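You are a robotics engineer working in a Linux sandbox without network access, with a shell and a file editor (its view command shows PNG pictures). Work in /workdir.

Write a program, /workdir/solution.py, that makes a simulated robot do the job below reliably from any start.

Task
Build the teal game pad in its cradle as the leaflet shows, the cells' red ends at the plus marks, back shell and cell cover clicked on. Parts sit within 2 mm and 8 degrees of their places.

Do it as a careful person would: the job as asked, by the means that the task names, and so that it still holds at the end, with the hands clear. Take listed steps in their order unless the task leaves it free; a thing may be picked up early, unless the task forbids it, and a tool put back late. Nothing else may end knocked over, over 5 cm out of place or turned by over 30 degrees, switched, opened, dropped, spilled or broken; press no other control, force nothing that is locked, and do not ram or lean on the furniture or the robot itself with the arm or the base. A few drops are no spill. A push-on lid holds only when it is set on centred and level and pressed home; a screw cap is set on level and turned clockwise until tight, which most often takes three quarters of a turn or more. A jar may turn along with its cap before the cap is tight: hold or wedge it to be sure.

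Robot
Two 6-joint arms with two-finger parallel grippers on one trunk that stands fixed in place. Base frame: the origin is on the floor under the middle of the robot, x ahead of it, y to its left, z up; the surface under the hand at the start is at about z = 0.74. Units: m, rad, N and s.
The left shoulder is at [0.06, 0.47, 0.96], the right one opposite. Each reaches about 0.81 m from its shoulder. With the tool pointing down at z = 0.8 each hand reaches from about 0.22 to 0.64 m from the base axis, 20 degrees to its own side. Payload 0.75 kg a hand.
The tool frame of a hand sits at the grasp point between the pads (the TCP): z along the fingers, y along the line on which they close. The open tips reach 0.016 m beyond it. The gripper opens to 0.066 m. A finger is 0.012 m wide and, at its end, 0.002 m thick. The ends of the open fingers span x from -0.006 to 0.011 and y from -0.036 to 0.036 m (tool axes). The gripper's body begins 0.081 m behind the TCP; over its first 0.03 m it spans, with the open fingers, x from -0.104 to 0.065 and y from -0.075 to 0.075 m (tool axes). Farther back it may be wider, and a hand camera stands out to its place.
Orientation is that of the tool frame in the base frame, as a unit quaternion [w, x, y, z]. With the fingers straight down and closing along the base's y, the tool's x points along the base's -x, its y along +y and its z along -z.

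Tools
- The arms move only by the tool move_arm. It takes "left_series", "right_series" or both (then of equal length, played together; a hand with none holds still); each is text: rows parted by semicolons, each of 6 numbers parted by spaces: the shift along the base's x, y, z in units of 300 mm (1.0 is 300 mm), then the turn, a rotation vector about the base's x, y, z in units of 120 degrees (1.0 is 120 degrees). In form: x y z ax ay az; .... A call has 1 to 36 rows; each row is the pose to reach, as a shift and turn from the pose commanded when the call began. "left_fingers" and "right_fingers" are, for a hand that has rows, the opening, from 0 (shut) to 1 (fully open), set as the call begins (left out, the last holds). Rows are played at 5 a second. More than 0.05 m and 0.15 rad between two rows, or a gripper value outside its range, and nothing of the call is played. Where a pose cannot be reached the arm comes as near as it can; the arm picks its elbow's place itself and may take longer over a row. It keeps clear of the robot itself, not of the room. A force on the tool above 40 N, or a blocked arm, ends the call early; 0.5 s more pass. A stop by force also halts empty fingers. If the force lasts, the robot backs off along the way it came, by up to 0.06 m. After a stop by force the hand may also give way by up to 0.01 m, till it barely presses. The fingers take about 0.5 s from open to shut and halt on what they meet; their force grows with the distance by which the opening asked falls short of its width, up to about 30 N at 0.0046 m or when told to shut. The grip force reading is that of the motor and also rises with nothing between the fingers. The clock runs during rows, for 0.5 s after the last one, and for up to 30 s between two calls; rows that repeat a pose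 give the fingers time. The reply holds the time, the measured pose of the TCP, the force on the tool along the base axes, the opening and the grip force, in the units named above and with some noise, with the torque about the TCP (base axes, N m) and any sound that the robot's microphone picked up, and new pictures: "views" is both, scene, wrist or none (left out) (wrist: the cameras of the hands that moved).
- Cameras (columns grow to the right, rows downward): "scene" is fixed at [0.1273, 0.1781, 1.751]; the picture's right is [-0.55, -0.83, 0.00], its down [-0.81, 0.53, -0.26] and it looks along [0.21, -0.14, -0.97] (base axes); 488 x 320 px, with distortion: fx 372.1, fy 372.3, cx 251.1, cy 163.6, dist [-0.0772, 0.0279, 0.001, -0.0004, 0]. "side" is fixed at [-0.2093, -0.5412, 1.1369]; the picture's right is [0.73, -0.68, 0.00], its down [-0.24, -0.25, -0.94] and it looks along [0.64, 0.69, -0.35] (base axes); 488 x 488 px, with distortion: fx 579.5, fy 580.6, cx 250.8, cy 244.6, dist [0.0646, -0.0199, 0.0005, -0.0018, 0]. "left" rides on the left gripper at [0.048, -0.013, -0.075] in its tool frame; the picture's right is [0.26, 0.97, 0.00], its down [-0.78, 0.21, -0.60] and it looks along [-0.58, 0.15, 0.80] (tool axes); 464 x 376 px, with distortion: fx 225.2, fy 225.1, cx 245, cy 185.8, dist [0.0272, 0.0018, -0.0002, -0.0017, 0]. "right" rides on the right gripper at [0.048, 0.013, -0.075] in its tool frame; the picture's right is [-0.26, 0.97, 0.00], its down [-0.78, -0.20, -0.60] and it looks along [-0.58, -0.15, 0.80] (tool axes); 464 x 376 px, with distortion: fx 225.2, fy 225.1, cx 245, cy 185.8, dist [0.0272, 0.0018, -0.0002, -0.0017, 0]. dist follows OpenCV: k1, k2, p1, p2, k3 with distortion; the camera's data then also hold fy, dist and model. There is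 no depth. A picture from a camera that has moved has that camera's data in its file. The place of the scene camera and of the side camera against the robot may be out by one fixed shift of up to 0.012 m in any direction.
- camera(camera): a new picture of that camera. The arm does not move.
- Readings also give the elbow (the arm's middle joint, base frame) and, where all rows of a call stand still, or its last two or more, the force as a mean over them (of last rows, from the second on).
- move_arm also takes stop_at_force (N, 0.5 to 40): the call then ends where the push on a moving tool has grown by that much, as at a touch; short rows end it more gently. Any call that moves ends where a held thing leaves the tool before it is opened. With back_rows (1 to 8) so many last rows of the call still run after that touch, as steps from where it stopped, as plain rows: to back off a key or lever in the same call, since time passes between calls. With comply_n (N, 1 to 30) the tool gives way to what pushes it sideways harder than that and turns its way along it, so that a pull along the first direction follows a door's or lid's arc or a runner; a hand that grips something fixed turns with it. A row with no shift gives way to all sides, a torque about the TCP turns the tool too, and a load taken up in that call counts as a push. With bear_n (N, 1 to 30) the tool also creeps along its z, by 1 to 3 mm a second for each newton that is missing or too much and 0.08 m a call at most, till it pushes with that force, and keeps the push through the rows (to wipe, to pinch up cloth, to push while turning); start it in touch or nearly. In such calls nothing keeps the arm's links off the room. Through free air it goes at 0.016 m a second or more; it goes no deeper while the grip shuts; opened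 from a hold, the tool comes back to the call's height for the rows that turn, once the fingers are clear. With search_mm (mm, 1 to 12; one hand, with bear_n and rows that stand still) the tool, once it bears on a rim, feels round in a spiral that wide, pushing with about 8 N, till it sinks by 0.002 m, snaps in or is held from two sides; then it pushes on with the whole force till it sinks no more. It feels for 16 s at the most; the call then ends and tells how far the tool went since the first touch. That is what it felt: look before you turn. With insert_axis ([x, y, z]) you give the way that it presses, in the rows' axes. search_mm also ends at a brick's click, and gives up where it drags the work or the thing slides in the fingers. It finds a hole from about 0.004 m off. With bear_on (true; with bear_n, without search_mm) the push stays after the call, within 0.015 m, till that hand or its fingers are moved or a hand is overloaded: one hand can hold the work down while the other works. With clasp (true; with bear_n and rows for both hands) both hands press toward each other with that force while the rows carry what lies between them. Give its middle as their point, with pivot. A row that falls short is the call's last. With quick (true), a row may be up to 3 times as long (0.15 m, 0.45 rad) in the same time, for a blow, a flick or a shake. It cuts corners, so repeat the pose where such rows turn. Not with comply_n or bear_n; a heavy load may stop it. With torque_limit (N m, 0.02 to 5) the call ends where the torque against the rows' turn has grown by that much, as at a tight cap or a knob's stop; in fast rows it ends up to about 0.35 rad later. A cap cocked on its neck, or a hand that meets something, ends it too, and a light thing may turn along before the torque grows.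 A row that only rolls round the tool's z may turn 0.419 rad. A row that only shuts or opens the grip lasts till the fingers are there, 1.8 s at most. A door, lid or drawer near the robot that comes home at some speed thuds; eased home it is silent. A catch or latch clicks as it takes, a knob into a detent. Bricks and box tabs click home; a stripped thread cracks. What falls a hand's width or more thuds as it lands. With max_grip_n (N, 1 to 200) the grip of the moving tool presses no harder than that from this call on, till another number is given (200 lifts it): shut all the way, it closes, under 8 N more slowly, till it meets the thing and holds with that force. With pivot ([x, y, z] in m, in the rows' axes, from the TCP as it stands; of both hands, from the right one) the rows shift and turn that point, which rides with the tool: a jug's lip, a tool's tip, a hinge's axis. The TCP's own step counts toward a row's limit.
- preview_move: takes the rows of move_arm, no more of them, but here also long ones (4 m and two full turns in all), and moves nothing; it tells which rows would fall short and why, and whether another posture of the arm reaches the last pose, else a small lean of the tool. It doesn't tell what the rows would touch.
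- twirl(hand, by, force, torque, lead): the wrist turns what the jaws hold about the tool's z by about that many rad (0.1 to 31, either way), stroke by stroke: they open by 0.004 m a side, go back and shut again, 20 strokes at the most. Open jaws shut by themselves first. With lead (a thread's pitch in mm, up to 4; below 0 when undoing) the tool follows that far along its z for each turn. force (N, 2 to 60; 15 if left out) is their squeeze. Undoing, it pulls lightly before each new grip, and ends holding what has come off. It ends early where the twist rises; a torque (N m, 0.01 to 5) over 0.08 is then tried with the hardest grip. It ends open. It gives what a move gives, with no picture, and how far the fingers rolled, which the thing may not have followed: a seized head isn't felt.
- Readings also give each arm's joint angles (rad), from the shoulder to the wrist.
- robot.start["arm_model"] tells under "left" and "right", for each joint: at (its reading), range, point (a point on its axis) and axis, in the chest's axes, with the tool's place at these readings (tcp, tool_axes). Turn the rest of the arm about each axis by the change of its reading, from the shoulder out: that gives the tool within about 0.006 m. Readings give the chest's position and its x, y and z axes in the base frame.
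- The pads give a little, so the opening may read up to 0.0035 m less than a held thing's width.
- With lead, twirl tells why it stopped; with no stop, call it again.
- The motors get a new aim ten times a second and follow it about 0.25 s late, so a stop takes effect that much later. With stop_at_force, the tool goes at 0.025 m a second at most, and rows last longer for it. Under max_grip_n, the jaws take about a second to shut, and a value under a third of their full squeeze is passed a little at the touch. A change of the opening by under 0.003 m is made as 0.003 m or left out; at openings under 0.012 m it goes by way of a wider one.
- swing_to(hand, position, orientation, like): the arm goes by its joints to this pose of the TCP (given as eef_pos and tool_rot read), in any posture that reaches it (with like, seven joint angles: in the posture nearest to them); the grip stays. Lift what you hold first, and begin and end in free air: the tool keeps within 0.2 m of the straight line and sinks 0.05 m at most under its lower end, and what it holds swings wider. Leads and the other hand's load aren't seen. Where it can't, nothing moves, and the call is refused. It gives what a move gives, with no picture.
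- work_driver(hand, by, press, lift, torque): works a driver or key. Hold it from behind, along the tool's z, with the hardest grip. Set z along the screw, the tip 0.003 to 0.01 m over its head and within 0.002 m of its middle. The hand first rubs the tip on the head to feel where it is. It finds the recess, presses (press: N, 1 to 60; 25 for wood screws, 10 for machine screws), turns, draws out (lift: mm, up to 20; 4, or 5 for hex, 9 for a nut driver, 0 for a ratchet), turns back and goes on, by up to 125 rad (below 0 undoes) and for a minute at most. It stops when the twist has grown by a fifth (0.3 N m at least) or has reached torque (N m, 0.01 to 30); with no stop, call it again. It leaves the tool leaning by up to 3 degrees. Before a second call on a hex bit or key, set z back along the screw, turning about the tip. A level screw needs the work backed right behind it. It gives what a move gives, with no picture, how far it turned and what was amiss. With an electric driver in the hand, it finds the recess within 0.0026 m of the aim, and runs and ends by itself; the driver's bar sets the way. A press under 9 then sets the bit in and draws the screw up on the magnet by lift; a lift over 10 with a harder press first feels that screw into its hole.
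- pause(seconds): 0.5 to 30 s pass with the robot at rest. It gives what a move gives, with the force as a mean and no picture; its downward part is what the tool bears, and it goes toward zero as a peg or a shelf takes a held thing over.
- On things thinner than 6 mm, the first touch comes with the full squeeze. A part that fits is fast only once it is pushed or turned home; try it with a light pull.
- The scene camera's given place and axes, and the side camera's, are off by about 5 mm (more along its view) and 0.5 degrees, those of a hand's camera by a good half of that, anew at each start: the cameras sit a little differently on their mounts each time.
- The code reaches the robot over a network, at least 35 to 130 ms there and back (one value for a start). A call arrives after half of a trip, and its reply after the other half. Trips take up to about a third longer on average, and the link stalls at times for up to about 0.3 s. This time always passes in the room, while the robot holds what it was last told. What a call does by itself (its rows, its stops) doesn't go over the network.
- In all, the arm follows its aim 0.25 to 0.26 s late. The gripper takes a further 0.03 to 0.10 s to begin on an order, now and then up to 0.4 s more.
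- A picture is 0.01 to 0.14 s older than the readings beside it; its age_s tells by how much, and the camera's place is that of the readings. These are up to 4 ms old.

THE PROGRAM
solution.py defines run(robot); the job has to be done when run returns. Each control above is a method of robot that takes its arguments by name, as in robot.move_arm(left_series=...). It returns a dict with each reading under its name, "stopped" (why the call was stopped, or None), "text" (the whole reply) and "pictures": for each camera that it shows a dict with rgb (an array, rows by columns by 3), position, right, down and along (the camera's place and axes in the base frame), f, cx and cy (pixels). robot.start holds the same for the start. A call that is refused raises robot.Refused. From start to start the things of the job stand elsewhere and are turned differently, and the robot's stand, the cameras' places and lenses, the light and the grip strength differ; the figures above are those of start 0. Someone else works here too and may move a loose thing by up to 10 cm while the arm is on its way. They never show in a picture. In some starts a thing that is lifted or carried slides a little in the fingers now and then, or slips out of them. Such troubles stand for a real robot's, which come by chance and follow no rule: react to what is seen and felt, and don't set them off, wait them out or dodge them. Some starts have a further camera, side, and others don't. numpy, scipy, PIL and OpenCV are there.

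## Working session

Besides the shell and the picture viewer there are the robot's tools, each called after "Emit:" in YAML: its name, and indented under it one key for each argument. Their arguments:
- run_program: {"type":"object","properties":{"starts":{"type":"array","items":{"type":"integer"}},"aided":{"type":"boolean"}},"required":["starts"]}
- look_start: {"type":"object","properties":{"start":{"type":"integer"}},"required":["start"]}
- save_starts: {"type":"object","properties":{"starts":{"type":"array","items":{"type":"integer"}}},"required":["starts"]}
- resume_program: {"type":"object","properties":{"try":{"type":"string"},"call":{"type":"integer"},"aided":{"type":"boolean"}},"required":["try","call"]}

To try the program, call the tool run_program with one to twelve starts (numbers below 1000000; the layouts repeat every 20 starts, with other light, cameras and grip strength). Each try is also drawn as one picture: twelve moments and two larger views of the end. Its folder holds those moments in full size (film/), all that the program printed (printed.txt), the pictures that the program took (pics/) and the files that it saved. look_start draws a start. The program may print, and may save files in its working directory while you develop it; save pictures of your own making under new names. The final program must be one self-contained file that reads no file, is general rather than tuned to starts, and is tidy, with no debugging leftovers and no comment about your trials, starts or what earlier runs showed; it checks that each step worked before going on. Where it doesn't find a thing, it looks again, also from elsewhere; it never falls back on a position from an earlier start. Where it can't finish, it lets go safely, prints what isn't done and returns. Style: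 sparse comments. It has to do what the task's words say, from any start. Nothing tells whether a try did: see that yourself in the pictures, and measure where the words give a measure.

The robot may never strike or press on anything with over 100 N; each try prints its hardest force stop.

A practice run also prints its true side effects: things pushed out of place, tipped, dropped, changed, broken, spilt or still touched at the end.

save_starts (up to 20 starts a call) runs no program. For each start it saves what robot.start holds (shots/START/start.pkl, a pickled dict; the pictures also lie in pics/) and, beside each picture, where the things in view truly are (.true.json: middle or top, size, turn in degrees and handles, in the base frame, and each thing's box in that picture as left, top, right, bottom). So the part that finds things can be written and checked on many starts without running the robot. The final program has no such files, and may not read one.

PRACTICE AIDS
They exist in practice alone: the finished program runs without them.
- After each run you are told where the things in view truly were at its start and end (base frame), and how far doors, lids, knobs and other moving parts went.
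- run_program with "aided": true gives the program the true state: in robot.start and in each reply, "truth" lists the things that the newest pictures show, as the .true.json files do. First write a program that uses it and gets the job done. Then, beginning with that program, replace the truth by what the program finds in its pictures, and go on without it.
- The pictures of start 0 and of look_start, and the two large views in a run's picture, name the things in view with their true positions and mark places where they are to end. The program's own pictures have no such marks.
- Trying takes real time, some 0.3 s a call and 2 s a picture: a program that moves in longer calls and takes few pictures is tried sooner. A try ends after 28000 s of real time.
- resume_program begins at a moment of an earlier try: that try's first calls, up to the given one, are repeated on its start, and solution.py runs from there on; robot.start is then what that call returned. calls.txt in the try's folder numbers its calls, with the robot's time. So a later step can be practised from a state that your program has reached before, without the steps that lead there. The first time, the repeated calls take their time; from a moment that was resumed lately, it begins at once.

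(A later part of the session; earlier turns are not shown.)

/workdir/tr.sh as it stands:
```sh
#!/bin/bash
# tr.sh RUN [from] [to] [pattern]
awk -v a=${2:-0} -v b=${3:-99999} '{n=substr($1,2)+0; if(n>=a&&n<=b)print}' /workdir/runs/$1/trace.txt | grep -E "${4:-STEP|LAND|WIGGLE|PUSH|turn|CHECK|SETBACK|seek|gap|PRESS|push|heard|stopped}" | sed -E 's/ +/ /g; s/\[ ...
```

```bash
cd /workdir && cat src/e_parts.py
```

```text
# ---------------------------------------------------------------- parts

ROUND = 24
MAKESHIFT = 15
KEY_HOLES = {'pink': (-57.5, 0), 'orange': (-43, 14.5), 'purple': (-28.5, 0), 'white': (-43, -14.5)}
OUTLINE, HOLLOW = rect(176, 60, corner=16.5), rect(170.8, 54.8, corner=13.9)


@dataclass
class Grip:
    """Two faces to pinch: the point between them, the line across, and how far the tips should pass the point.

    A grip that costs MAKESHIFT or more only brings a part within better reach."""
    centre: tuple
    across: np.ndarray
    width: float
    reach: float
    cost: float = 0.0


@dataclass(eq=False)
class Kind:
    """A kind of part; it looks the same after a 1/turns turn about its z."""
    name: str
    shape: Shape
    turns: int = 1
    grips: tuple = ()
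    squeeze: float = 30.0
    down: tuple = (0, 0, -1)
    level: float = TABLE

    @property
    def clarity(self):
        """The least support at which a fit counts; glossy black parts show faint edges."""
        return 0.27 if self.shape.prisms[0].colour == 'black' else 0.37

    @cached_property
    def symmetries(self):
        return np.array([turned(Z, 360 * k / self.turns) for k in range(self.turns)])

    def tumble(self, T):
        """By how many degrees it is turned over from the way in which it usually lies."""
        return angle(T[2, :3] @ self.symmetries[:, :3, :3], -np.array(self.down)).min()

    @cached_property
    def rests(self):
        """The poses in which it lies steady on a level plane through the origin, the usual one first."""
        centre = self.shape.centroid
        hull = ConvexHull(self.shape.corners - centre)
        tipped = unit(hull.equations[:, None, :3] + 0.08 * np.vstack([np.eye(3), -np.eye(3)]))
        steady = (tipped @ hull.points[hull.vertices].T).max(2).min(1) > -hull.equations[:, 3] - 0.01
        faces, found = sorted(hull.equations[steady], key=lambda face: -face[:3] @ self.down), []
        for *down, depth in faces:
            down = (np.hypot(*down[:2]), 0, down[2]) if self.turns == ROUND else down
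            if depth > min(1.32 * faces[0][3], -8) and all(angle(S[:3, :3] @ down, -R[2, :3]) > 9 for R in found for S in self.symmetries):
                R = Rotation.align_vectors(-Z, down)[0].as_matrix()
                found.append(pose(-depth * Z - R @ centre, R))
        return found

    @cached_property
    def grasps(self):
        """Tool poses in the part's frame, with their widths and costs."""
        found = []
        for grip, sign in itertools.product(self.grips, (1, -1)):
            across, down = sign * grip.across, unit(grip.across * grip.across[2] - Z)
            fingers = on_fingers(FINGER_SKIN, grip.width + 2.4).reshape(-1, 3)
            for R, back in itertools.product(about(across, np.radians(np.arange(0, 360, 6))), (0, 0.3, 0.6, 0.9)):
                R = np.c_[np.cross(across, R @ down), across, R @ down]
                G = pose(grip.centre - R @ (TIP - Z * grip.reach * (1 - back)), R)
                tight = [self.shape.inside(carry(G, fingers + Z * room)).any() for room in (0.8, 1.6, 2.4)]
                if not tight[0]:
                    found.append((G, grip.width, grip.cost + 1.5 * back + 2 * back ** 2 + 1.3 * sum(tight)))
        return [np.array(column) for column in zip(*found)]


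def front_shell():
    holes = [disc(12.4, *at) for at in KEY_HOLES.values()] + [plus(28.6, 10.3, 43)]
    holes += [rect(11.7, 7.7, x, -10) for x in (-12, 12)]
    wall = np.vstack([[(-57.1, 30)], np.roll(OUTLINE, -7, 0), [(57.1, 30), (57.1, 27.4)],
                      np.roll(HOLLOW, -7, 0)[::-1], [(-57.1, 27.4)]])
    prisms = [Prism(OUTLINE, -2.4, 0, 'teal', holes), Prism(OUTLINE, 0, 1.8, 'teal', [HOLLOW]),
              Prism(wall, 1.8, 10.5, 'teal'), Prism(rect(69.8, 2.6, 0, 28.7), 1.8, 10.5, 'teal'),
              Prism(rect(6, 6, -43), 0, 11.3, 'teal'), Prism(rect(6, 6, 0, -10), 0, 11.3, 'teal')]
    for side in (-1, 1):
        prisms += [Prism(disc(19, 74.5 * side), 0, 6.6, 'teal', [disc(14.4, 74.5 * side)]),
                   Prism(disc(7.6, 16 * side, 19.5), 0, 12.9, 'teal'), Prism(disc(3.6, 16 * side, 19.5), 12.9, 18.9, 'teal')]
    return Kind('front shell', Shape(*prisms, spacing=1.5))


def round_key(colour):
    shape = Shape(Prism(disc(11.1), 0, 6, colour), Prism(disc(15.1), 6, 7.1, colour), Prism(disc(10.9), 7.1, 14.5, colour))
    grips = Grip((0, 0, 12), Y, 10.9, 3), Grip((0, 0, 0.5), Y, 11.1, 4, 3), Grip((0, 0, 8), Y, 15.1, 3, 3)
    return Kind(colour + ' key', shape, ROUND, grips)


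def contact_pad(name, outline, dots, turns, grips):
    prisms = [Prism(disc(4.9, *at), 2.9, 3.9, 'black') for at in dots]
    return Kind(name, Shape(Prism(outline, 0, 3.9, 'pad', [rect(6.6, 6.6)]), *prisms), turns, grips, 10, level=TABLE + 14)


def circuit_board():
    prisms = [Prism(rect(126, 48, corner=3.5), 0, 1.6, 'green', [disc(4.8, x, 19.5) for x in (-16, 16)]),
              Prism(rect(56.2, 37.6, 0, -3.25), 1.6, 3.7, 'holder'),
              Prism(rect(14.4, 14.4, -46.1), 1.6, 2.6, 'black'), Prism(rect(15.6, 17.8, 52.1), 1.6, 4.2, 'steel')]
    for side in (-1, 1):
        prisms += [Prism(rect(2.4, 37.6, 26.9 * side, -3.25), 1.6, 12.85, 'holder'),
                   Prism(plus(9.5, 2.6, 35.1, 8.8 * side - 3.25), 0.6, 1.6, 'holder')]
        prisms += [Prism(rect(5.9, 2.4, 18 * side, 17.6 * k - 3.25), 3.7, 10.5, 'holder') for k in (-1, 0, 1)]
    grips = [Grip((0, y, 9), X, 56.2, 4, cost) for y, cost in ((-3.25, 0.3), (-11, 1.5), (3, 0), (9, 0.3))]
    grips += [Grip((x, -3.25, 8.5), Y, 37.6, 4, 3) for x in (-22.5, 22.5)]
    return Kind('board', Shape(*prisms, spacing=1.5), 1, grips)


FRONT = front_shell()
PLATE = Prism(rect(199, 83.1), -14.6, -9.9, 'wood')
CRADLE = Kind('cradle', Shape(PLATE, *[Prism(rect(24, 70, x), -9.9, 2, 'wood') for x in (-80, 80)], spacing=4))
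CRADLED = Shape(*FRONT.shape.prisms, PLATE, spacing=1.5)
KEYS = {colour: round_key(colour) for colour in KEY_HOLES}
MENU = Kind('menu key', Shape(Prism(rect(10.8, 6.7), 0, 5.2, 'grey'), Prism(rect(14.1, 10.05), 5.2, 6.4, 'grey'),
                              Prism(rect(11.3, 7.35), 6.4, 13.5, 'grey')), 2,
            (Grip((0, 0, 11.2), Y, 7.35, 3), Grip((0, 0, 11.2), X, 11.3, 3), Grip((0, 0, 0), Y, 6.7, 3.5, 2), Grip((0, 0, 0), X, 10.8, 3.5, 2),
             Grip((0, 0, 7), Y, 10.05, 3, 3), Grip((0, 0, 7), X, 14.1, 3, 3)))
SMALL_KEYS = (*KEYS.values(), MENU)
CROSS = Kind('cross key', Shape(Prism(plus(27.2, 9), 0, 6, 'black'), Prism(disc(34.1), 6, 7.1, 'black'),
                                Prism(disc(25.6), 7.1, 14.5, 'black'), Prism(rect(5.95, 5.95), 14.5, 17.3, 'black')), 4,
             [Grip((0, 0, 13), spin(Z * a) @ Y, 25.6, 2.8) for a in np.arange(6) * np.pi / 12] + [Grip((0, 0, 2), Y, 27.2, 3, 1)])
MOTOR = Kind('motor', Shape(Prism(disc(13.6), 0, 17, 'steel'), Prism(disc(3), 17, 18.3, 'steel', drawn='none'),
                            Prism(disc(12.5), 18.3, 23.9, 'brass')), ROUND, (Grip((0, 0, 16), Y, 13.6, 4), Grip((0, 0, 8), Y, 13.6, 4, 1)))
SHOULDER = Kind('shoulder key', Shape(Prism(rect(31.7, 6.9, 0, 3.1), 0, 14.2, 'black'), Prism(rect(21.4, 3.7, 0, -2.2), 1.8, 8.2, 'black'),
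                                      Prism(rect(26.6, 1.7, 0, -4.9), 0, 8.2, 'black')), 1,
                (*(Grip((0, y, 11), X, 31.7, 3.5, y - 3.3) for y in (3.3, 4.4, 5.5)), Grip((0, 1.5, 9), X, 31.7, 2.5, 3),
                 Grip((0, 3.1, 12.4), Y, 6.9, 2.6, 3.5)))
SQUARE = contact_pad('square pad', rect(42, 42, corner=10.4), [(14.5, 0), (0, 14.5), (-14.5, 0), (0, -14.5)], 4,
                     (Grip((0, 0, 1.1), Y, 42, 0.8), Grip((0, 0, 2.6), Y, 42, 1, 10), Grip((0, 0, -0.4), Y, 42, 1, MAKESHIFT)))
NARROW = contact_pad('narrow pad', rect(38, 15.1, corner=4.4), [(12, 0), (-12, 0)], 2,
                     (Grip((0, 0, 2.2), Y, 15.1, 3), Grip((0, 0, 2.2), X, 38, 3, 1), Grip((0, 0, -0.4), Y, 15.1, 1, MAKESHIFT)))
BOARD = circuit_board()
CELL = Kind('cell', Shape(Prism(disc(14.15), -24.3, 15, 'yellow'), Prism(disc(14.15), 15, 24.3, 'red'),
                          Prism(disc(5), 24.3, 25.3, 'steel', drawn='none')), ROUND,
            [Grip((0, 0, z), Y, 14.15, 3, abs(z) / 8) for z in (0, -5, 5)], down=(1, 0, 0))
BACK = Kind('back shell', Shape(Prism(OUTLINE, 0, 21.6, 'teal', [HOLLOW]), Prism(OUTLINE, 21.6, 24, 'teal', [rect(57.6, 43.6)], 'top'),
                                Prism(HOLLOW, -3, 0, 'teal', [rect(168, 52, corner=12.5)], 'none'), spacing=1.5), 2,
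            [Grip((x, 0, 19), Y, 60, 6, abs(x) / 20) for x in (0, -20, 20)]
            + [Grip((58.4, y, 22), X, 59.2, 5, 3) for y in (0, -8, 8)]
            + [Grip((66, 0, 20), spin(X * tilt) @ Y, 60 + 10 * abs(tilt), 6, MAKESHIFT + 30 * abs(tilt)) for tilt in (0, -0.17, 0.17)], 20)
COVER = Kind('cover', Shape(Prism(rect(56.6, 42.6), 0, 2.2, 'black', drawn='none'),
                            Prism(rect(63, 49, corner=4.6), 2.2, 9.3, 'black'), spacing=1.5), 2,
             [Grip((x, 0, 7), Y, 49, 3, abs(x) / 8) for x in (0, -10, 10)] + [Grip((0, 0, 4.4), Y, 49, 1, MAKESHIFT)], 20)
FLAT = (SQUARE, NARROW, COVER, CROSS)


@dataclass(eq=False)
class Step:
    """A part's seat in the front shell's frame, how far it slides in, and whether it is loose, tight or snaps.

    It is steered by its base, goes in corner first by the tilt, and may be let go as far above the seat as the slack says.
    The kinds that it hides are looked over first."""
    kind: Kind
    seat: np.ndarray
    stroke: float
    fit: str = 'loose'
    base: Kind = FRONT
    slack: float = 0.0
    tilt: float = 0.0
    hides: tuple = ()

    @property
    def margins(self):
        """How far the part may be off its seat."""
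        tilts = {SHOULDER: (11, 6), CELL: (6, 7.5)}.get(self.kind, (6, 6))
        return np.r_[1.6, 1.6, 1 if self.fit == 'tight' else 1.5, np.radians([*tilts, 6])]

    def goals(self, shell, arm):
        return lifted(shell @ self.seat @ self.kind.symmetries @ turned(Y, arm.sign * self.tilt), self.slack)

    def nearest_seat(self, local):
        return min(self.seat @ self.kind.symmetries, key=lambda seat: np.linalg.norm(difference(seat, local)[3:]))


STEPS = [*(Step(KEYS[colour], pose((*at, -6)), 6, slack=0.7) for colour, at in KEY_HOLES.items()),
         *(Step(MENU, pose((x, -10, -5.2)), 5.2) for x in (-12, 12)), Step(CROSS, pose((43, 0, -6)), 6),
         *(Step(MOTOR, pose((x, 0, 0)), 6.6, 'tight') for x in (-74.5, 74.5)),
         *(Step(SHOULDER, pose((x, 30.9, 1.5)), 12, slack=3.2, tilt=10.5) for x in (-46, 46)),
         Step(SQUARE, pose((-43, 0, 8.5)), 4.5, hides=(*SMALL_KEYS, CROSS, MOTOR, SHOULDER)),
         Step(SQUARE, pose((43, 0, 8.5)), 3), Step(NARROW, pose((0, -10, 8.5)), 4.5),
         Step(BOARD, pose((0, 0, 12.9)), 6, hides=(SQUARE, NARROW, MOTOR, SHOULDER)),
         *(Step(CELL, turned(Y, 90, (-0.5, y, 23.7)), 8, 'snap', BOARD) for y in (5.55, -12.05)),
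         Step(BACK, pose((0, 0, 10.5)), 3, 'snap', hides=(BOARD, MOTOR)),
         Step(COVER, pose((0, 0, 32.3)), 2.2, 'snap', BACK)]


@dataclass(eq=False)
class Thing:
    """A part with its pose, which is also kept in the shell's frame once it is there, and the least score at which it passes as seated."""
    kind: Kind
    pose: np.ndarray
    step: Step = None
    local: np.ndarray = None
    sure: bool = True
    least: float = 0.47

    @property
    def middle(self):
        return carry(self.pose, self.kind.shape.middle)
```

```bash
cd /workdir && cat src/g_planning.py
```

```text
# ---------------------------------------------------------------- planning

MAT = np.array([390.0, 640.0])
TRUNK = 176.0
FALLEN = 35
BATCH = 2000
CHANCE = np.random.default_rng(0)
PICK_STROKE, RELEASE_STROKE = 11.0, 3.5
HAND_CORNERS = np.vstack([BODY[ConvexHull(BODY).vertices], on_fingers(finger_section(TIP[2]), FULL_GAP)[:, 1::2].reshape(-1, 3)])
VIEW_TURNS = np.array([aimed((0, 0, 0), yaw, lean) @ turned(X, side) for yaw, lean, side in itertools.product(
    range(0, 360, 20), range(-30, 61, 6), range(-24, 25, 12))])


class Relief:
    """The heights of the known things round a spot, a cell to the millimetre."""
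    HALF = 230
    MARGINS = ((0, 0.2, 12), (1, 0.5, 2.5), (2, 0.8, 1.2), (3, 1.1, 0.6), (5, 1.4, 0.3))

    def __init__(self, things, spot):
        self.origin = spot[:2] - self.HALF
        self.heights = np.full((2 * self.HALF,) * 2, TABLE, np.float32)
        for thing in things:
            points = carry(thing.pose, thing.kind.shape.skin[0])
            np.maximum.at(self.heights, self.cells(points), points[:, 2].astype(np.float32))
        self.widened = {}

    def cells(self, points):
        at = np.clip(points[..., :2] - self.origin, 0, 2 * self.HALF - 1).astype(int)
        return at[..., 0], at[..., 1]

    def above(self, points, radius):
        """How far the points lie above the highest thing within the radius."""
        if radius not in self.widened:
            form = cv2.MORPH_ELLIPSE if radius < 8 else cv2.MORPH_RECT
            self.widened[radius] = cv2.dilate(self.heights, cv2.getStructuringElement(form, (2 * radius + 1,) * 2))
        return points[..., 2] - self.widened[radius][self.cells(points)]

    def footing(self, shape, T):
        """How far the shape must be lifted from T to lie on what is there."""
        return -np.percentile(self.above(carry(T, shape.skin[0][:400]), 0), 12)

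    def clash(self, shape, poses):
        """A cost for each pose in which the shape would come down on something."""
        points = carry_all(poses, shape.skin[0][:400]) * (1, 1, 0) + Z * TABLE
        return 30 * (self.above(points, 3) < -1).any(1)

    def crowding(self, tools, widths, stroke):
        """A cost for each tool pose that grows as the hand comes near things."""
        if len(tools) > BATCH:
            return np.concatenate([self.crowding(tools[k:k + BATCH], widths[k:k + BATCH], stroke) for k in range(0, len(tools), BATCH)])
        cost = np.zeros(len(tools))
        for width in np.unique(widths):
            same = widths == width
            hand = np.vstack([on_fingers(FINGER_SKIN, min(gap, FULL_GAP)).reshape(-1, 3) for gap in (width, width + stroke)])
            points = carry_all(tools[same], hand)
            for radius, margin, price in self.MARGINS:
                cost[same] += price * np.clip(margin - self.above(points, radius).min(1), 0, 3 if radius == 0 else 1)
        room = self.above(carry_all(tools, BODY), 16).min(1)
        return cost + np.where(room < 6, np.inf, 6 * np.exp(-np.maximum(room, 0) / 10))

    def stroke(self, tool, width):
        """How far the fingers have room to open."""
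        return min((11, 9, 7, 5.5, 4), key=lambda stroke: (1 + stroke / 10) * self.crowding(tool[None], np.array([width]), stroke)[0] + 25 / stroke)


def strain(arm, tools):
    """A cost for each tool pose that grows toward the limits of the arm, the trunk and the leaflets behind the mat."""
    q = arm.joints_for(tools)
    spare = np.minimum(q - LOWEST, HIGHEST - q)
    cost = (np.array([2, 2.5, 7, 2, 3, 4]) * np.exp(-np.maximum(spare, -0.03) / (0.1, 0.06, 0.12, 0.2, 0.12, 0.12))).sum(-1)
    x, y, z = np.moveaxis(carry_all(tools, HAND_CORNERS), -1, 0)
    behind = x - (arm.mat[0] + MAT[0] / 2) - 0.5 * (z - TABLE) + 30 * (abs(y - arm.mat[1]) > MAT[1] / 2 + 90)
    cost += np.clip(behind.max(1) / 15 + 1, 0, 2.5) ** 2
    barred = (x < TRUNK) | (np.hypot(x - arm.shoulder[0], y - arm.shoulder[1]) < 165)
    barred |= (abs(y - arm.mat[1]) > MAT[1] / 2 + 40) & (z < TABLE + 45) & (HAND_CORNERS[:, 2] < 0)
    return np.where((spare < (0.05, -0.03, 0.01, 0.1, 0.05, 0.1)).any(-1) | barred.any(1), np.inf, cost)


def grasp_costs(arm, kind, poses, relief, stroke, limit=25):
    """The cost of each grasp of the part in each of the poses, and the tool's poses for them."""
    grasps, widths, _ = kind.grasps
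    tools = poses[:, None] @ grasps
    cost = np.full(tools.shape[:2], np.inf)
    lean = np.degrees(np.arccos(np.clip(-tools[..., 2, 2], -1, 1)))
    k = np.nonzero((lean < 56) & (abs(tools[..., 2, 1]) < 0.6))
    if len(k[0]):
        sight = np.degrees(np.arccos(-tools[k][:, 2, :3] @ unit(TIP - arm.mount[:3, 3])))
        tilt = np.degrees(np.arcsin(tools[k][:, 2, 1]))
        cost[k] = (lean[k] / 28) ** 2 + (np.maximum(sight - 22, 0) / 26) ** 2 + (tilt / 15) ** 2
        cost[k] += np.maximum(strain(arm, tools[k]), strain(arm, lifted(tools[k], 65)))
    k = np.nonzero(cost < 25)
    if len(k[0]):
        cost[k] += relief.crowding(tools[k], widths[k[1]], stroke)
    return np.where(cost < limit, cost, np.inf), tools


def cheapest(cost, tools):
    """For each arm and grasp the least cost over the poses, and the tool's pose for it."""
    arms, grasps = np.indices(cost[:, 0].shape)
    best = arms, cost.argmin(1), grasps
    return cost[best], tools[best]


@dataclass
class Transfer:
    """One grasp that takes a thing from where it lies to its seat or to a spot on the mat."""
    cost: float
    arm: Arm
    thing: Thing
    number: int
    pick: np.ndarray
    put: np.ndarray
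    seats: bool

    def __post_init__(self):
        self.grasp, self.width, _ = (column[self.number] for column in self.thing.kind.grasps)


def leaning_on(rest, shape, tilts):
    """The tilted poses on the plane from which the shape falls back into the rest, with a cost for each."""
    def tilted(axis, tilt):
        T = turned(axis, tilt) @ rest
        return lifted(T, -carry(T, shape.corners)[:, 2].min())

    safe = [(axis, tilt) for tilt in tilts for axis in (X, Y)[:1 + bool(tilt)]
            if carry(tilted(axis, 1.2 * tilt) - tilted(axis, tilt), shape.centroid)[2] > -0.02]
    return [tilted(*lean) for lean in safe], np.array([(tilt / 9) ** 2 for _, tilt in safe])


def plan_transfer(arms, things, thing, goals, spots, detour, whim=0.0):
    """The best first leg toward one of either arm's goals: straight there, or to a free spot from which the thing is taken anew.

    A thing that has fallen over is stood up in one or more legs, and may be let go with a tilt.
    The whim varies the choice of grasp and admits more cramped ones."""
    kind, others = thing.kind, [other for other in things if other is not thing]

    def costs(poses, *surroundings):
        each = zip(arms, np.broadcast_to(poses, (len(arms), *poses.shape[-3:])))
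        return [np.array(column) for column in zip(*(grasp_costs(arm, kind, own, *surroundings) for arm, own in each))]

    here, own = Relief(others, thing.middle), kind.grasps[2] + whim * CHANCE.random(len(kind.grasps[2]))
    for stroke in (PICK_STROKE, PICK_STROKE / 2):
        first, picks = cheapest(*costs(thing.pose @ kind.symmetries, here, stroke, 25 + 22 * whim))
        if (own + first).min() < 12:
            break
    last, puts = cheapest(*costs(goals, Relief(others, goals[0, 0, :3, 3]), RELEASE_STROKE))
    onward = own + 1.5 * (last + [strain(arm, tools) for arm, tools in zip(arms, puts)])
    onward[:, kind.grasps[2] >= MAKESHIFT] = np.inf
    seats = np.ones(last.shape, bool)
    fallen = kind.tumble(thing.pose) > FALLEN
    yaws = np.array([turned(Z, yaw) for yaw in range(0, 360, 30 if fallen else 15)])
    rests = sorted((rest for rest in kind.rests if kind.tumble(rest) < 135), key=kind.tumble) if fallen else kind.rests[:1]
    for rest in rests if np.isfinite(first).any() else ():
        if (first + onward).min() <= max(onward.min() + (own + first).min() + detour, 45 * (rest is not kind.rests[0])) < np.inf:
            break
        tilted, wobble = leaning_on(rest, kind.shape, (0, -10, 10, -20, 20) if fallen else (0,))
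        for spot, before in itertools.product(spots[:3 if fallen else 5], [onward]):
            poses = np.vstack([pose((*spot, TABLE)) @ yaws @ T for T in tilted])
            there = Relief(others, poses[0, :3, 3])
            cost, tools = costs(poses, there, PICK_STROKE)
            cost += there.clash(kind.shape, poses)[:, None]
            later = (cost[:, :len(yaws)] + before[:, None]).min((0, 2))
            total, tools = cheapest(detour + 0.5 * own + 0.6 * cost + np.add.outer(wobble, later).reshape(-1, 1), tools)
            better = total < onward
            onward, puts[better], seats[better] = np.minimum(total, onward), tools[better], False
    best = np.unravel_index((first + onward).argmin(), first.shape)
    return Transfer((first + onward)[best], arms[best[0]], thing, best[1], picks[best], puts[best], seats[best])


def plan_toppling(arms, things, thing, spots, whim):
    """A flat thing that lies upside down is turned over as far as the hand can, and let fall from just above the mat."""
    kind, others, plans = thing.kind, [other for other in things if other is not thing], []
    grasps, widths, _ = kind.grasps
    here, yaws = Relief(others, thing.middle), np.array([turned(Z, yaw) for yaw in range(0, 360, 15)])
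    each = (grasp_costs(arm, kind, thing.pose @ kind.symmetries, here, PICK_STROKE, 25 + 22 * whim) for arm in arms)
    first, picks = cheapest(*map(np.array, zip(*each)))
    for lean in (60, 66, 72):
        tool = aimed((0, 0, 0), 0, lean)
        tumbles = np.array([kind.tumble(T) for T in tool @ np.linalg.inv(grasps)])
        costs = first + np.where(tumbles < 82, (tumbles / 54) ** 6, np.inf) + whim * CHANCE.random(len(grasps))
        for which, spot, drop in itertools.product(range(2), spots, (6, 20)):
            arm, k, there = arms[which], costs[which].argmin(), Relief(others, spot)
            puts = pose((*spot, TABLE + drop - carry(tool @ inverse(grasps[k]), kind.shape.corners)[:, 2].min())) @ yaws @ tool
            cost = costs[which, k] + drop / 20 + strain(arm, puts) + strain(arm, lifted(puts, 65))
            cost += there.crowding(puts, widths[[k] * len(puts)], PICK_STROKE) + there.clash(kind.shape, puts @ inverse(grasps[k]))
            plans.append(Transfer(cost.min(), arm, thing, k, picks[which, k], puts[cost.argmin()], False))
    return min(plans, key=lambda plan: plan.cost)


def covered(thing, things):
    """Whether another loose thing lies on this one."""
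    relief = Relief([other for other in things if other is not thing and other.local is None], thing.middle)
    return (relief.above(carry(thing.pose, thing.kind.shape.skin[0][:600]), 0) < -2).mean() > 0.03


def obstacles(arms, things, thing):
    """The loose things near this one, first those without which it is easiest to take."""
    skin = cKDTree(carry(thing.pose, thing.kind.shape.skin[0]))
    gaps = {other: skin.query(carry(other.pose, other.kind.shape.skin[0][:2000]))[0].min()
            for other in things if other is not thing and other.local is None and other.sure}

    def ease(without):
        relief = Relief([other for other in things if other not in (thing, without)], thing.middle)
        return min(grasp_costs(arm, thing.kind, thing.pose @ thing.kind.symmetries, relief, PICK_STROKE / 2)[0].min() for arm in arms)

    costs = {other: ease(other) for other in gaps if gaps[other] < 110} if np.isinf(ease(None)) else {}
    return sorted((other for other in costs if np.isfinite(costs[other]) or gaps[other] < 40), key=lambda other: (costs[other], gaps[other]))


def viewpoint(arm, target, distance, ray, yaw=None):
    """A pose from which the hand's camera sees the target, about along the ray: (cost, pose)."""
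    tools = VIEW_TURNS.copy()
    rays = tools[:, :3, :3] @ unit([-0.4, -0.1 * arm.sign, 0.92])
    tools[:, :3, 3] = target - distance * rays - tools[:, :3, :3] @ arm.mount[:3, 3]
    low = np.maximum(SAFE_HEIGHT - carry_all(tools, HAND_CORNERS)[..., 2].min(1), 0)
    tools[:, :3, 3] -= rays * (low / np.maximum(-rays[:, 2], 0.3))[:, None]
    cost = strain(arm, tools) + (angle(rays, ray) / 16) ** 2 + low / 60
    if yaw is None:
        cost += 0.3 * abs(arm.joints_for(tools) - arm.q).max(1)
    else:
        cost += (angle(tools[:, :3, 1], aimed(target, yaw)[:3, 1]) / 25) ** 2
    return cost.min(), tools[cost.argmin()]
```

```bash
cd /workdir && cat dev/sheet.py | head -40; ./tr.sh 043_start718 2>/dev/null | grep -n -i "square" | head -80
```

```text
import sys,glob,cv2,numpy as np
run,a,b=sys.argv[1],int(sys.argv[2]),int(sys.argv[3])
o=eval('dict('+(sys.argv[4] if len(sys.argv)>4 else '')+')')
step=o.get('step',1);cols=o.get('cols',5);box=o.get('box');s=o.get('s',0.6)
fs=[f for f in sorted(glob.glob(f'runs/{run}/pics/*.png'),key=lambda f:int(f.split('/')[-1].split('_')[0])) if a<=int(f.split('/')[-1].split('_')[0])<=b]
if 'only' in o: fs=[f for f in fs if int(f.split('/')[-1].split('_')[0]) in o['only']]
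fs=fs[::step];ims=[]
for f in fs:
    im=cv2.imread(f)
    if box: im=im[box[1]:box[3],box[0]:box[2]]
    im=(255*(im/255.)**o.get('gam',0.7)).astype(np.uint8)
    im=cv2.resize(im,None,fx=s,fy=s,interpolation=cv2.INTER_AREA if s<1 else cv2.INTER_CUBIC)
    cv2.putText(im,f.split('/')[-1][:-4],(3,14),0,0.5,(0,255,255),1);ims.append(im)
while len(ims)%cols: ims.append(np.zeros_like(ims[0]))
cv2.imwrite('/workdir/sheet.png',np.vstack([np.hstack(ims[i:i+cols]) for i in range(0,len(ims),cols)]));print(len(fs))
74:[382] STEP square pad left 10.29 relay lean 41.82 72.0 [499.36 194.61 754.97] width 42 True at [-0.07 0. 2.53]
78:[401] STEP square pad left 8.8 seat lean 5.67 6.08 [500.25 260.87 755.53] width 42 True at [0.08 0. 0.3]
80:[414] WIGGLE square pad [0.1 0.07 0.05 0.12 -0.21 -0.11] [-6.57 -0.27 -0.4]
81:[419] CHECK square pad 0.83 [0.42 0.46 3.06 0.55 1.49 -0.94] [0.9, 0.88, 0.83]
82:[421] CHECK square pad 0.85 [0.25 0.44 2.53 0.49 1.52 -0.82] [0.9, 0.88, 0.83, 0.83, 0.9]
83:[425] PRESS square pad left 12.0 1.02
86:[431] CHECK square pad 0.8 [0.48 0.11 3.11 4.06 0.03 -0.19] [0.83, 0.87, 0.84]
87:[433] CHECK square pad 0.82 [0.35 -0.14 1.94 4.19 -0.16 -0.25] [0.82, 0.87, 0.84, 0.82, 0.88]
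88:[433] STEP square pad right 13.97 seat lean 6.0 6.08 [327.32 75.11 741.95] width 42 True at [-0.03 0. 0.78]
89:[435] SETBACK the square pad is not where it was
90:[439] seek square pad 60
91:[445] seek square pad 170 0.85@[388.6 7.7 741.9] up1.00 0.22@[402.7 178.7 754.] up1.00
92:[448] seek square pad 60 0.82@[388.7 7.5 741.8] up1.00
93:[448] STEP square pad right 14.62 seat lean 6.04 6.0 [388.73 7.47 741.76] width 42 True at [-0.01 0. 1.02]
95:[461] WIGGLE square pad [0.31 1.01 2.8 0.48 -0.2 -0.21] [2.82 -0.45 0.8]
96:[462] WIGGLE square pad [0.76 0.66 2.59 0.47 -0.55 0.65] [1.95 -2.57 9.5]
97:[470] WIGGLE square pad [1.26 -0.86 2.73 0.32 -0.58 -0.08] [10.04 -0.38 4.1]
98:[471] WIGGLE square pad [0.23 0.44 2.65 0.18 -0.48 -0.48] [-5.94 -0.22 5.8]
99:[479] WIGGLE square pad [2.34 -1.63 2.75 0.52 -0.29 0.03] [4.73 -0.97 2.1]
100:[480] WIGGLE square pad [1.95 -0.73 2.34 0.3 -0.62 -0.17] [-11.74 0.26 8.2]
101:[488] WIGGLE square pad [0.93 -1.01 6.27 0.07 -0.44 -0.1] [0.71 0.28 -0.3]
102:[489] WIGGLE square pad [0.62 0.25 6.51 -0.03 -0.22 0.15] [-5.72 0.55 6.]
103:[497] WIGGLE square pad [1.29 -0.33 6.22 0.21 -0.47 -0.] [2.9 -0.1 0.5]
104:[498] WIGGLE square pad [0.3 1.16 5.3 -0.55 -0.68 0.14] [-9.41 -0.12 5.5]
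105:[498] SETBACK the square pad does not go in
106:[505] STEP square pad right 12.54 seat lean 6.0 6.0 [350.42 -151.08 741.95] width 42 True at [0.03 0. 0.78]
108:[517] WIGGLE square pad [0.05 -1.22 4.04 -0.61 -0.97 -0.61] [8.62 -0.79 -0.6]
109:[519] WIGGLE square pad [1.32 -1.04 3.36 -0.17 -0.88 -0.48] [4.88 -0.4 -1.7]
110:[520] WIGGLE square pad [0.26 -0.18 3.08 0.05 -0.64 -0.01] [-13.92 0.63 5.5]
111:[528] WIGGLE square pad [1.18 0.35 3.64 0.45 -0.77 0.27] [13.01 -0.27 1.6]
112:[529] WIGGLE square pad [2.09 0.75 3.85 0.17 -0.67 0.2] [-13.92 0.63 4.5]
113:[537] WIGGLE square pad [0.93 -0.66 2.71 0.3 -1.13 -0.31] [9.87 -2.5 4.4]
114:[539] WIGGLE square pad [1.99 -0.27 3.2 0.27 -0.92 0.15] [3.52 -1.45 -0.5]
115:[540] WIGGLE square pad [1.94 0.39 1.39 0.6 -0.61 0.3] [-10.95 1.03 4.2]
116:[546] CHECK square pad 0.32 [-0.58 -1.26 5.78 15.46 -1.57 -0.2] [0.53, 0.62, 0.84]
117:[549] CHECK square pad 0.47 [-0.32 0.8 5.44 18.47 -0.71 0.04] [0.53, 0.62, 0.84, 0.83, 0.85]
118:[549] SETBACK the square pad does not sit right
119:[549] STEP square pad right 15.07 seat lean 19.27 6.0 [479.64 -42.37 771.33] width 42 True at [0.08 0. 0.3]
121:[566] WIGGLE square pad [2.27 -0.07 5.47 0.02 -1.06 -0.29] [9.33 -0.09 4.5]
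122:[567] WIGGLE square pad [-0.24 0.8 0.5 0.14 -0.26 1.62] [-2.97 0.31 1.9]
123:[572] CHECK square pad 0.87 [-0.35 -0.68 1.03 2.12 0.72 2.38] [0.89, 0.88, 0.88]
160:[732] CHECK square pad 0.85 [-0.46 -0.36 0.36 2.08 -0.52 0.33] [0.88, 0.86, 0.87, 0.88, 0.89]
166:[735] CHECK square pad 0.85 [0.28 -0.17 1.69 1.82 -0.9 6.76] [0.87, 0.88, 0.88, 0.81, 0.88]
```

```bash
cd /workdir && python dev/sheet.py 043_start718 460 490 "cols=5,s=0.75,step=1" ; ls runs/043_start718/pics | sed -n 1,5p
```

```text
20
000_left.json
000_left.png
000_right.json
000_right.png
000_scene.json
```

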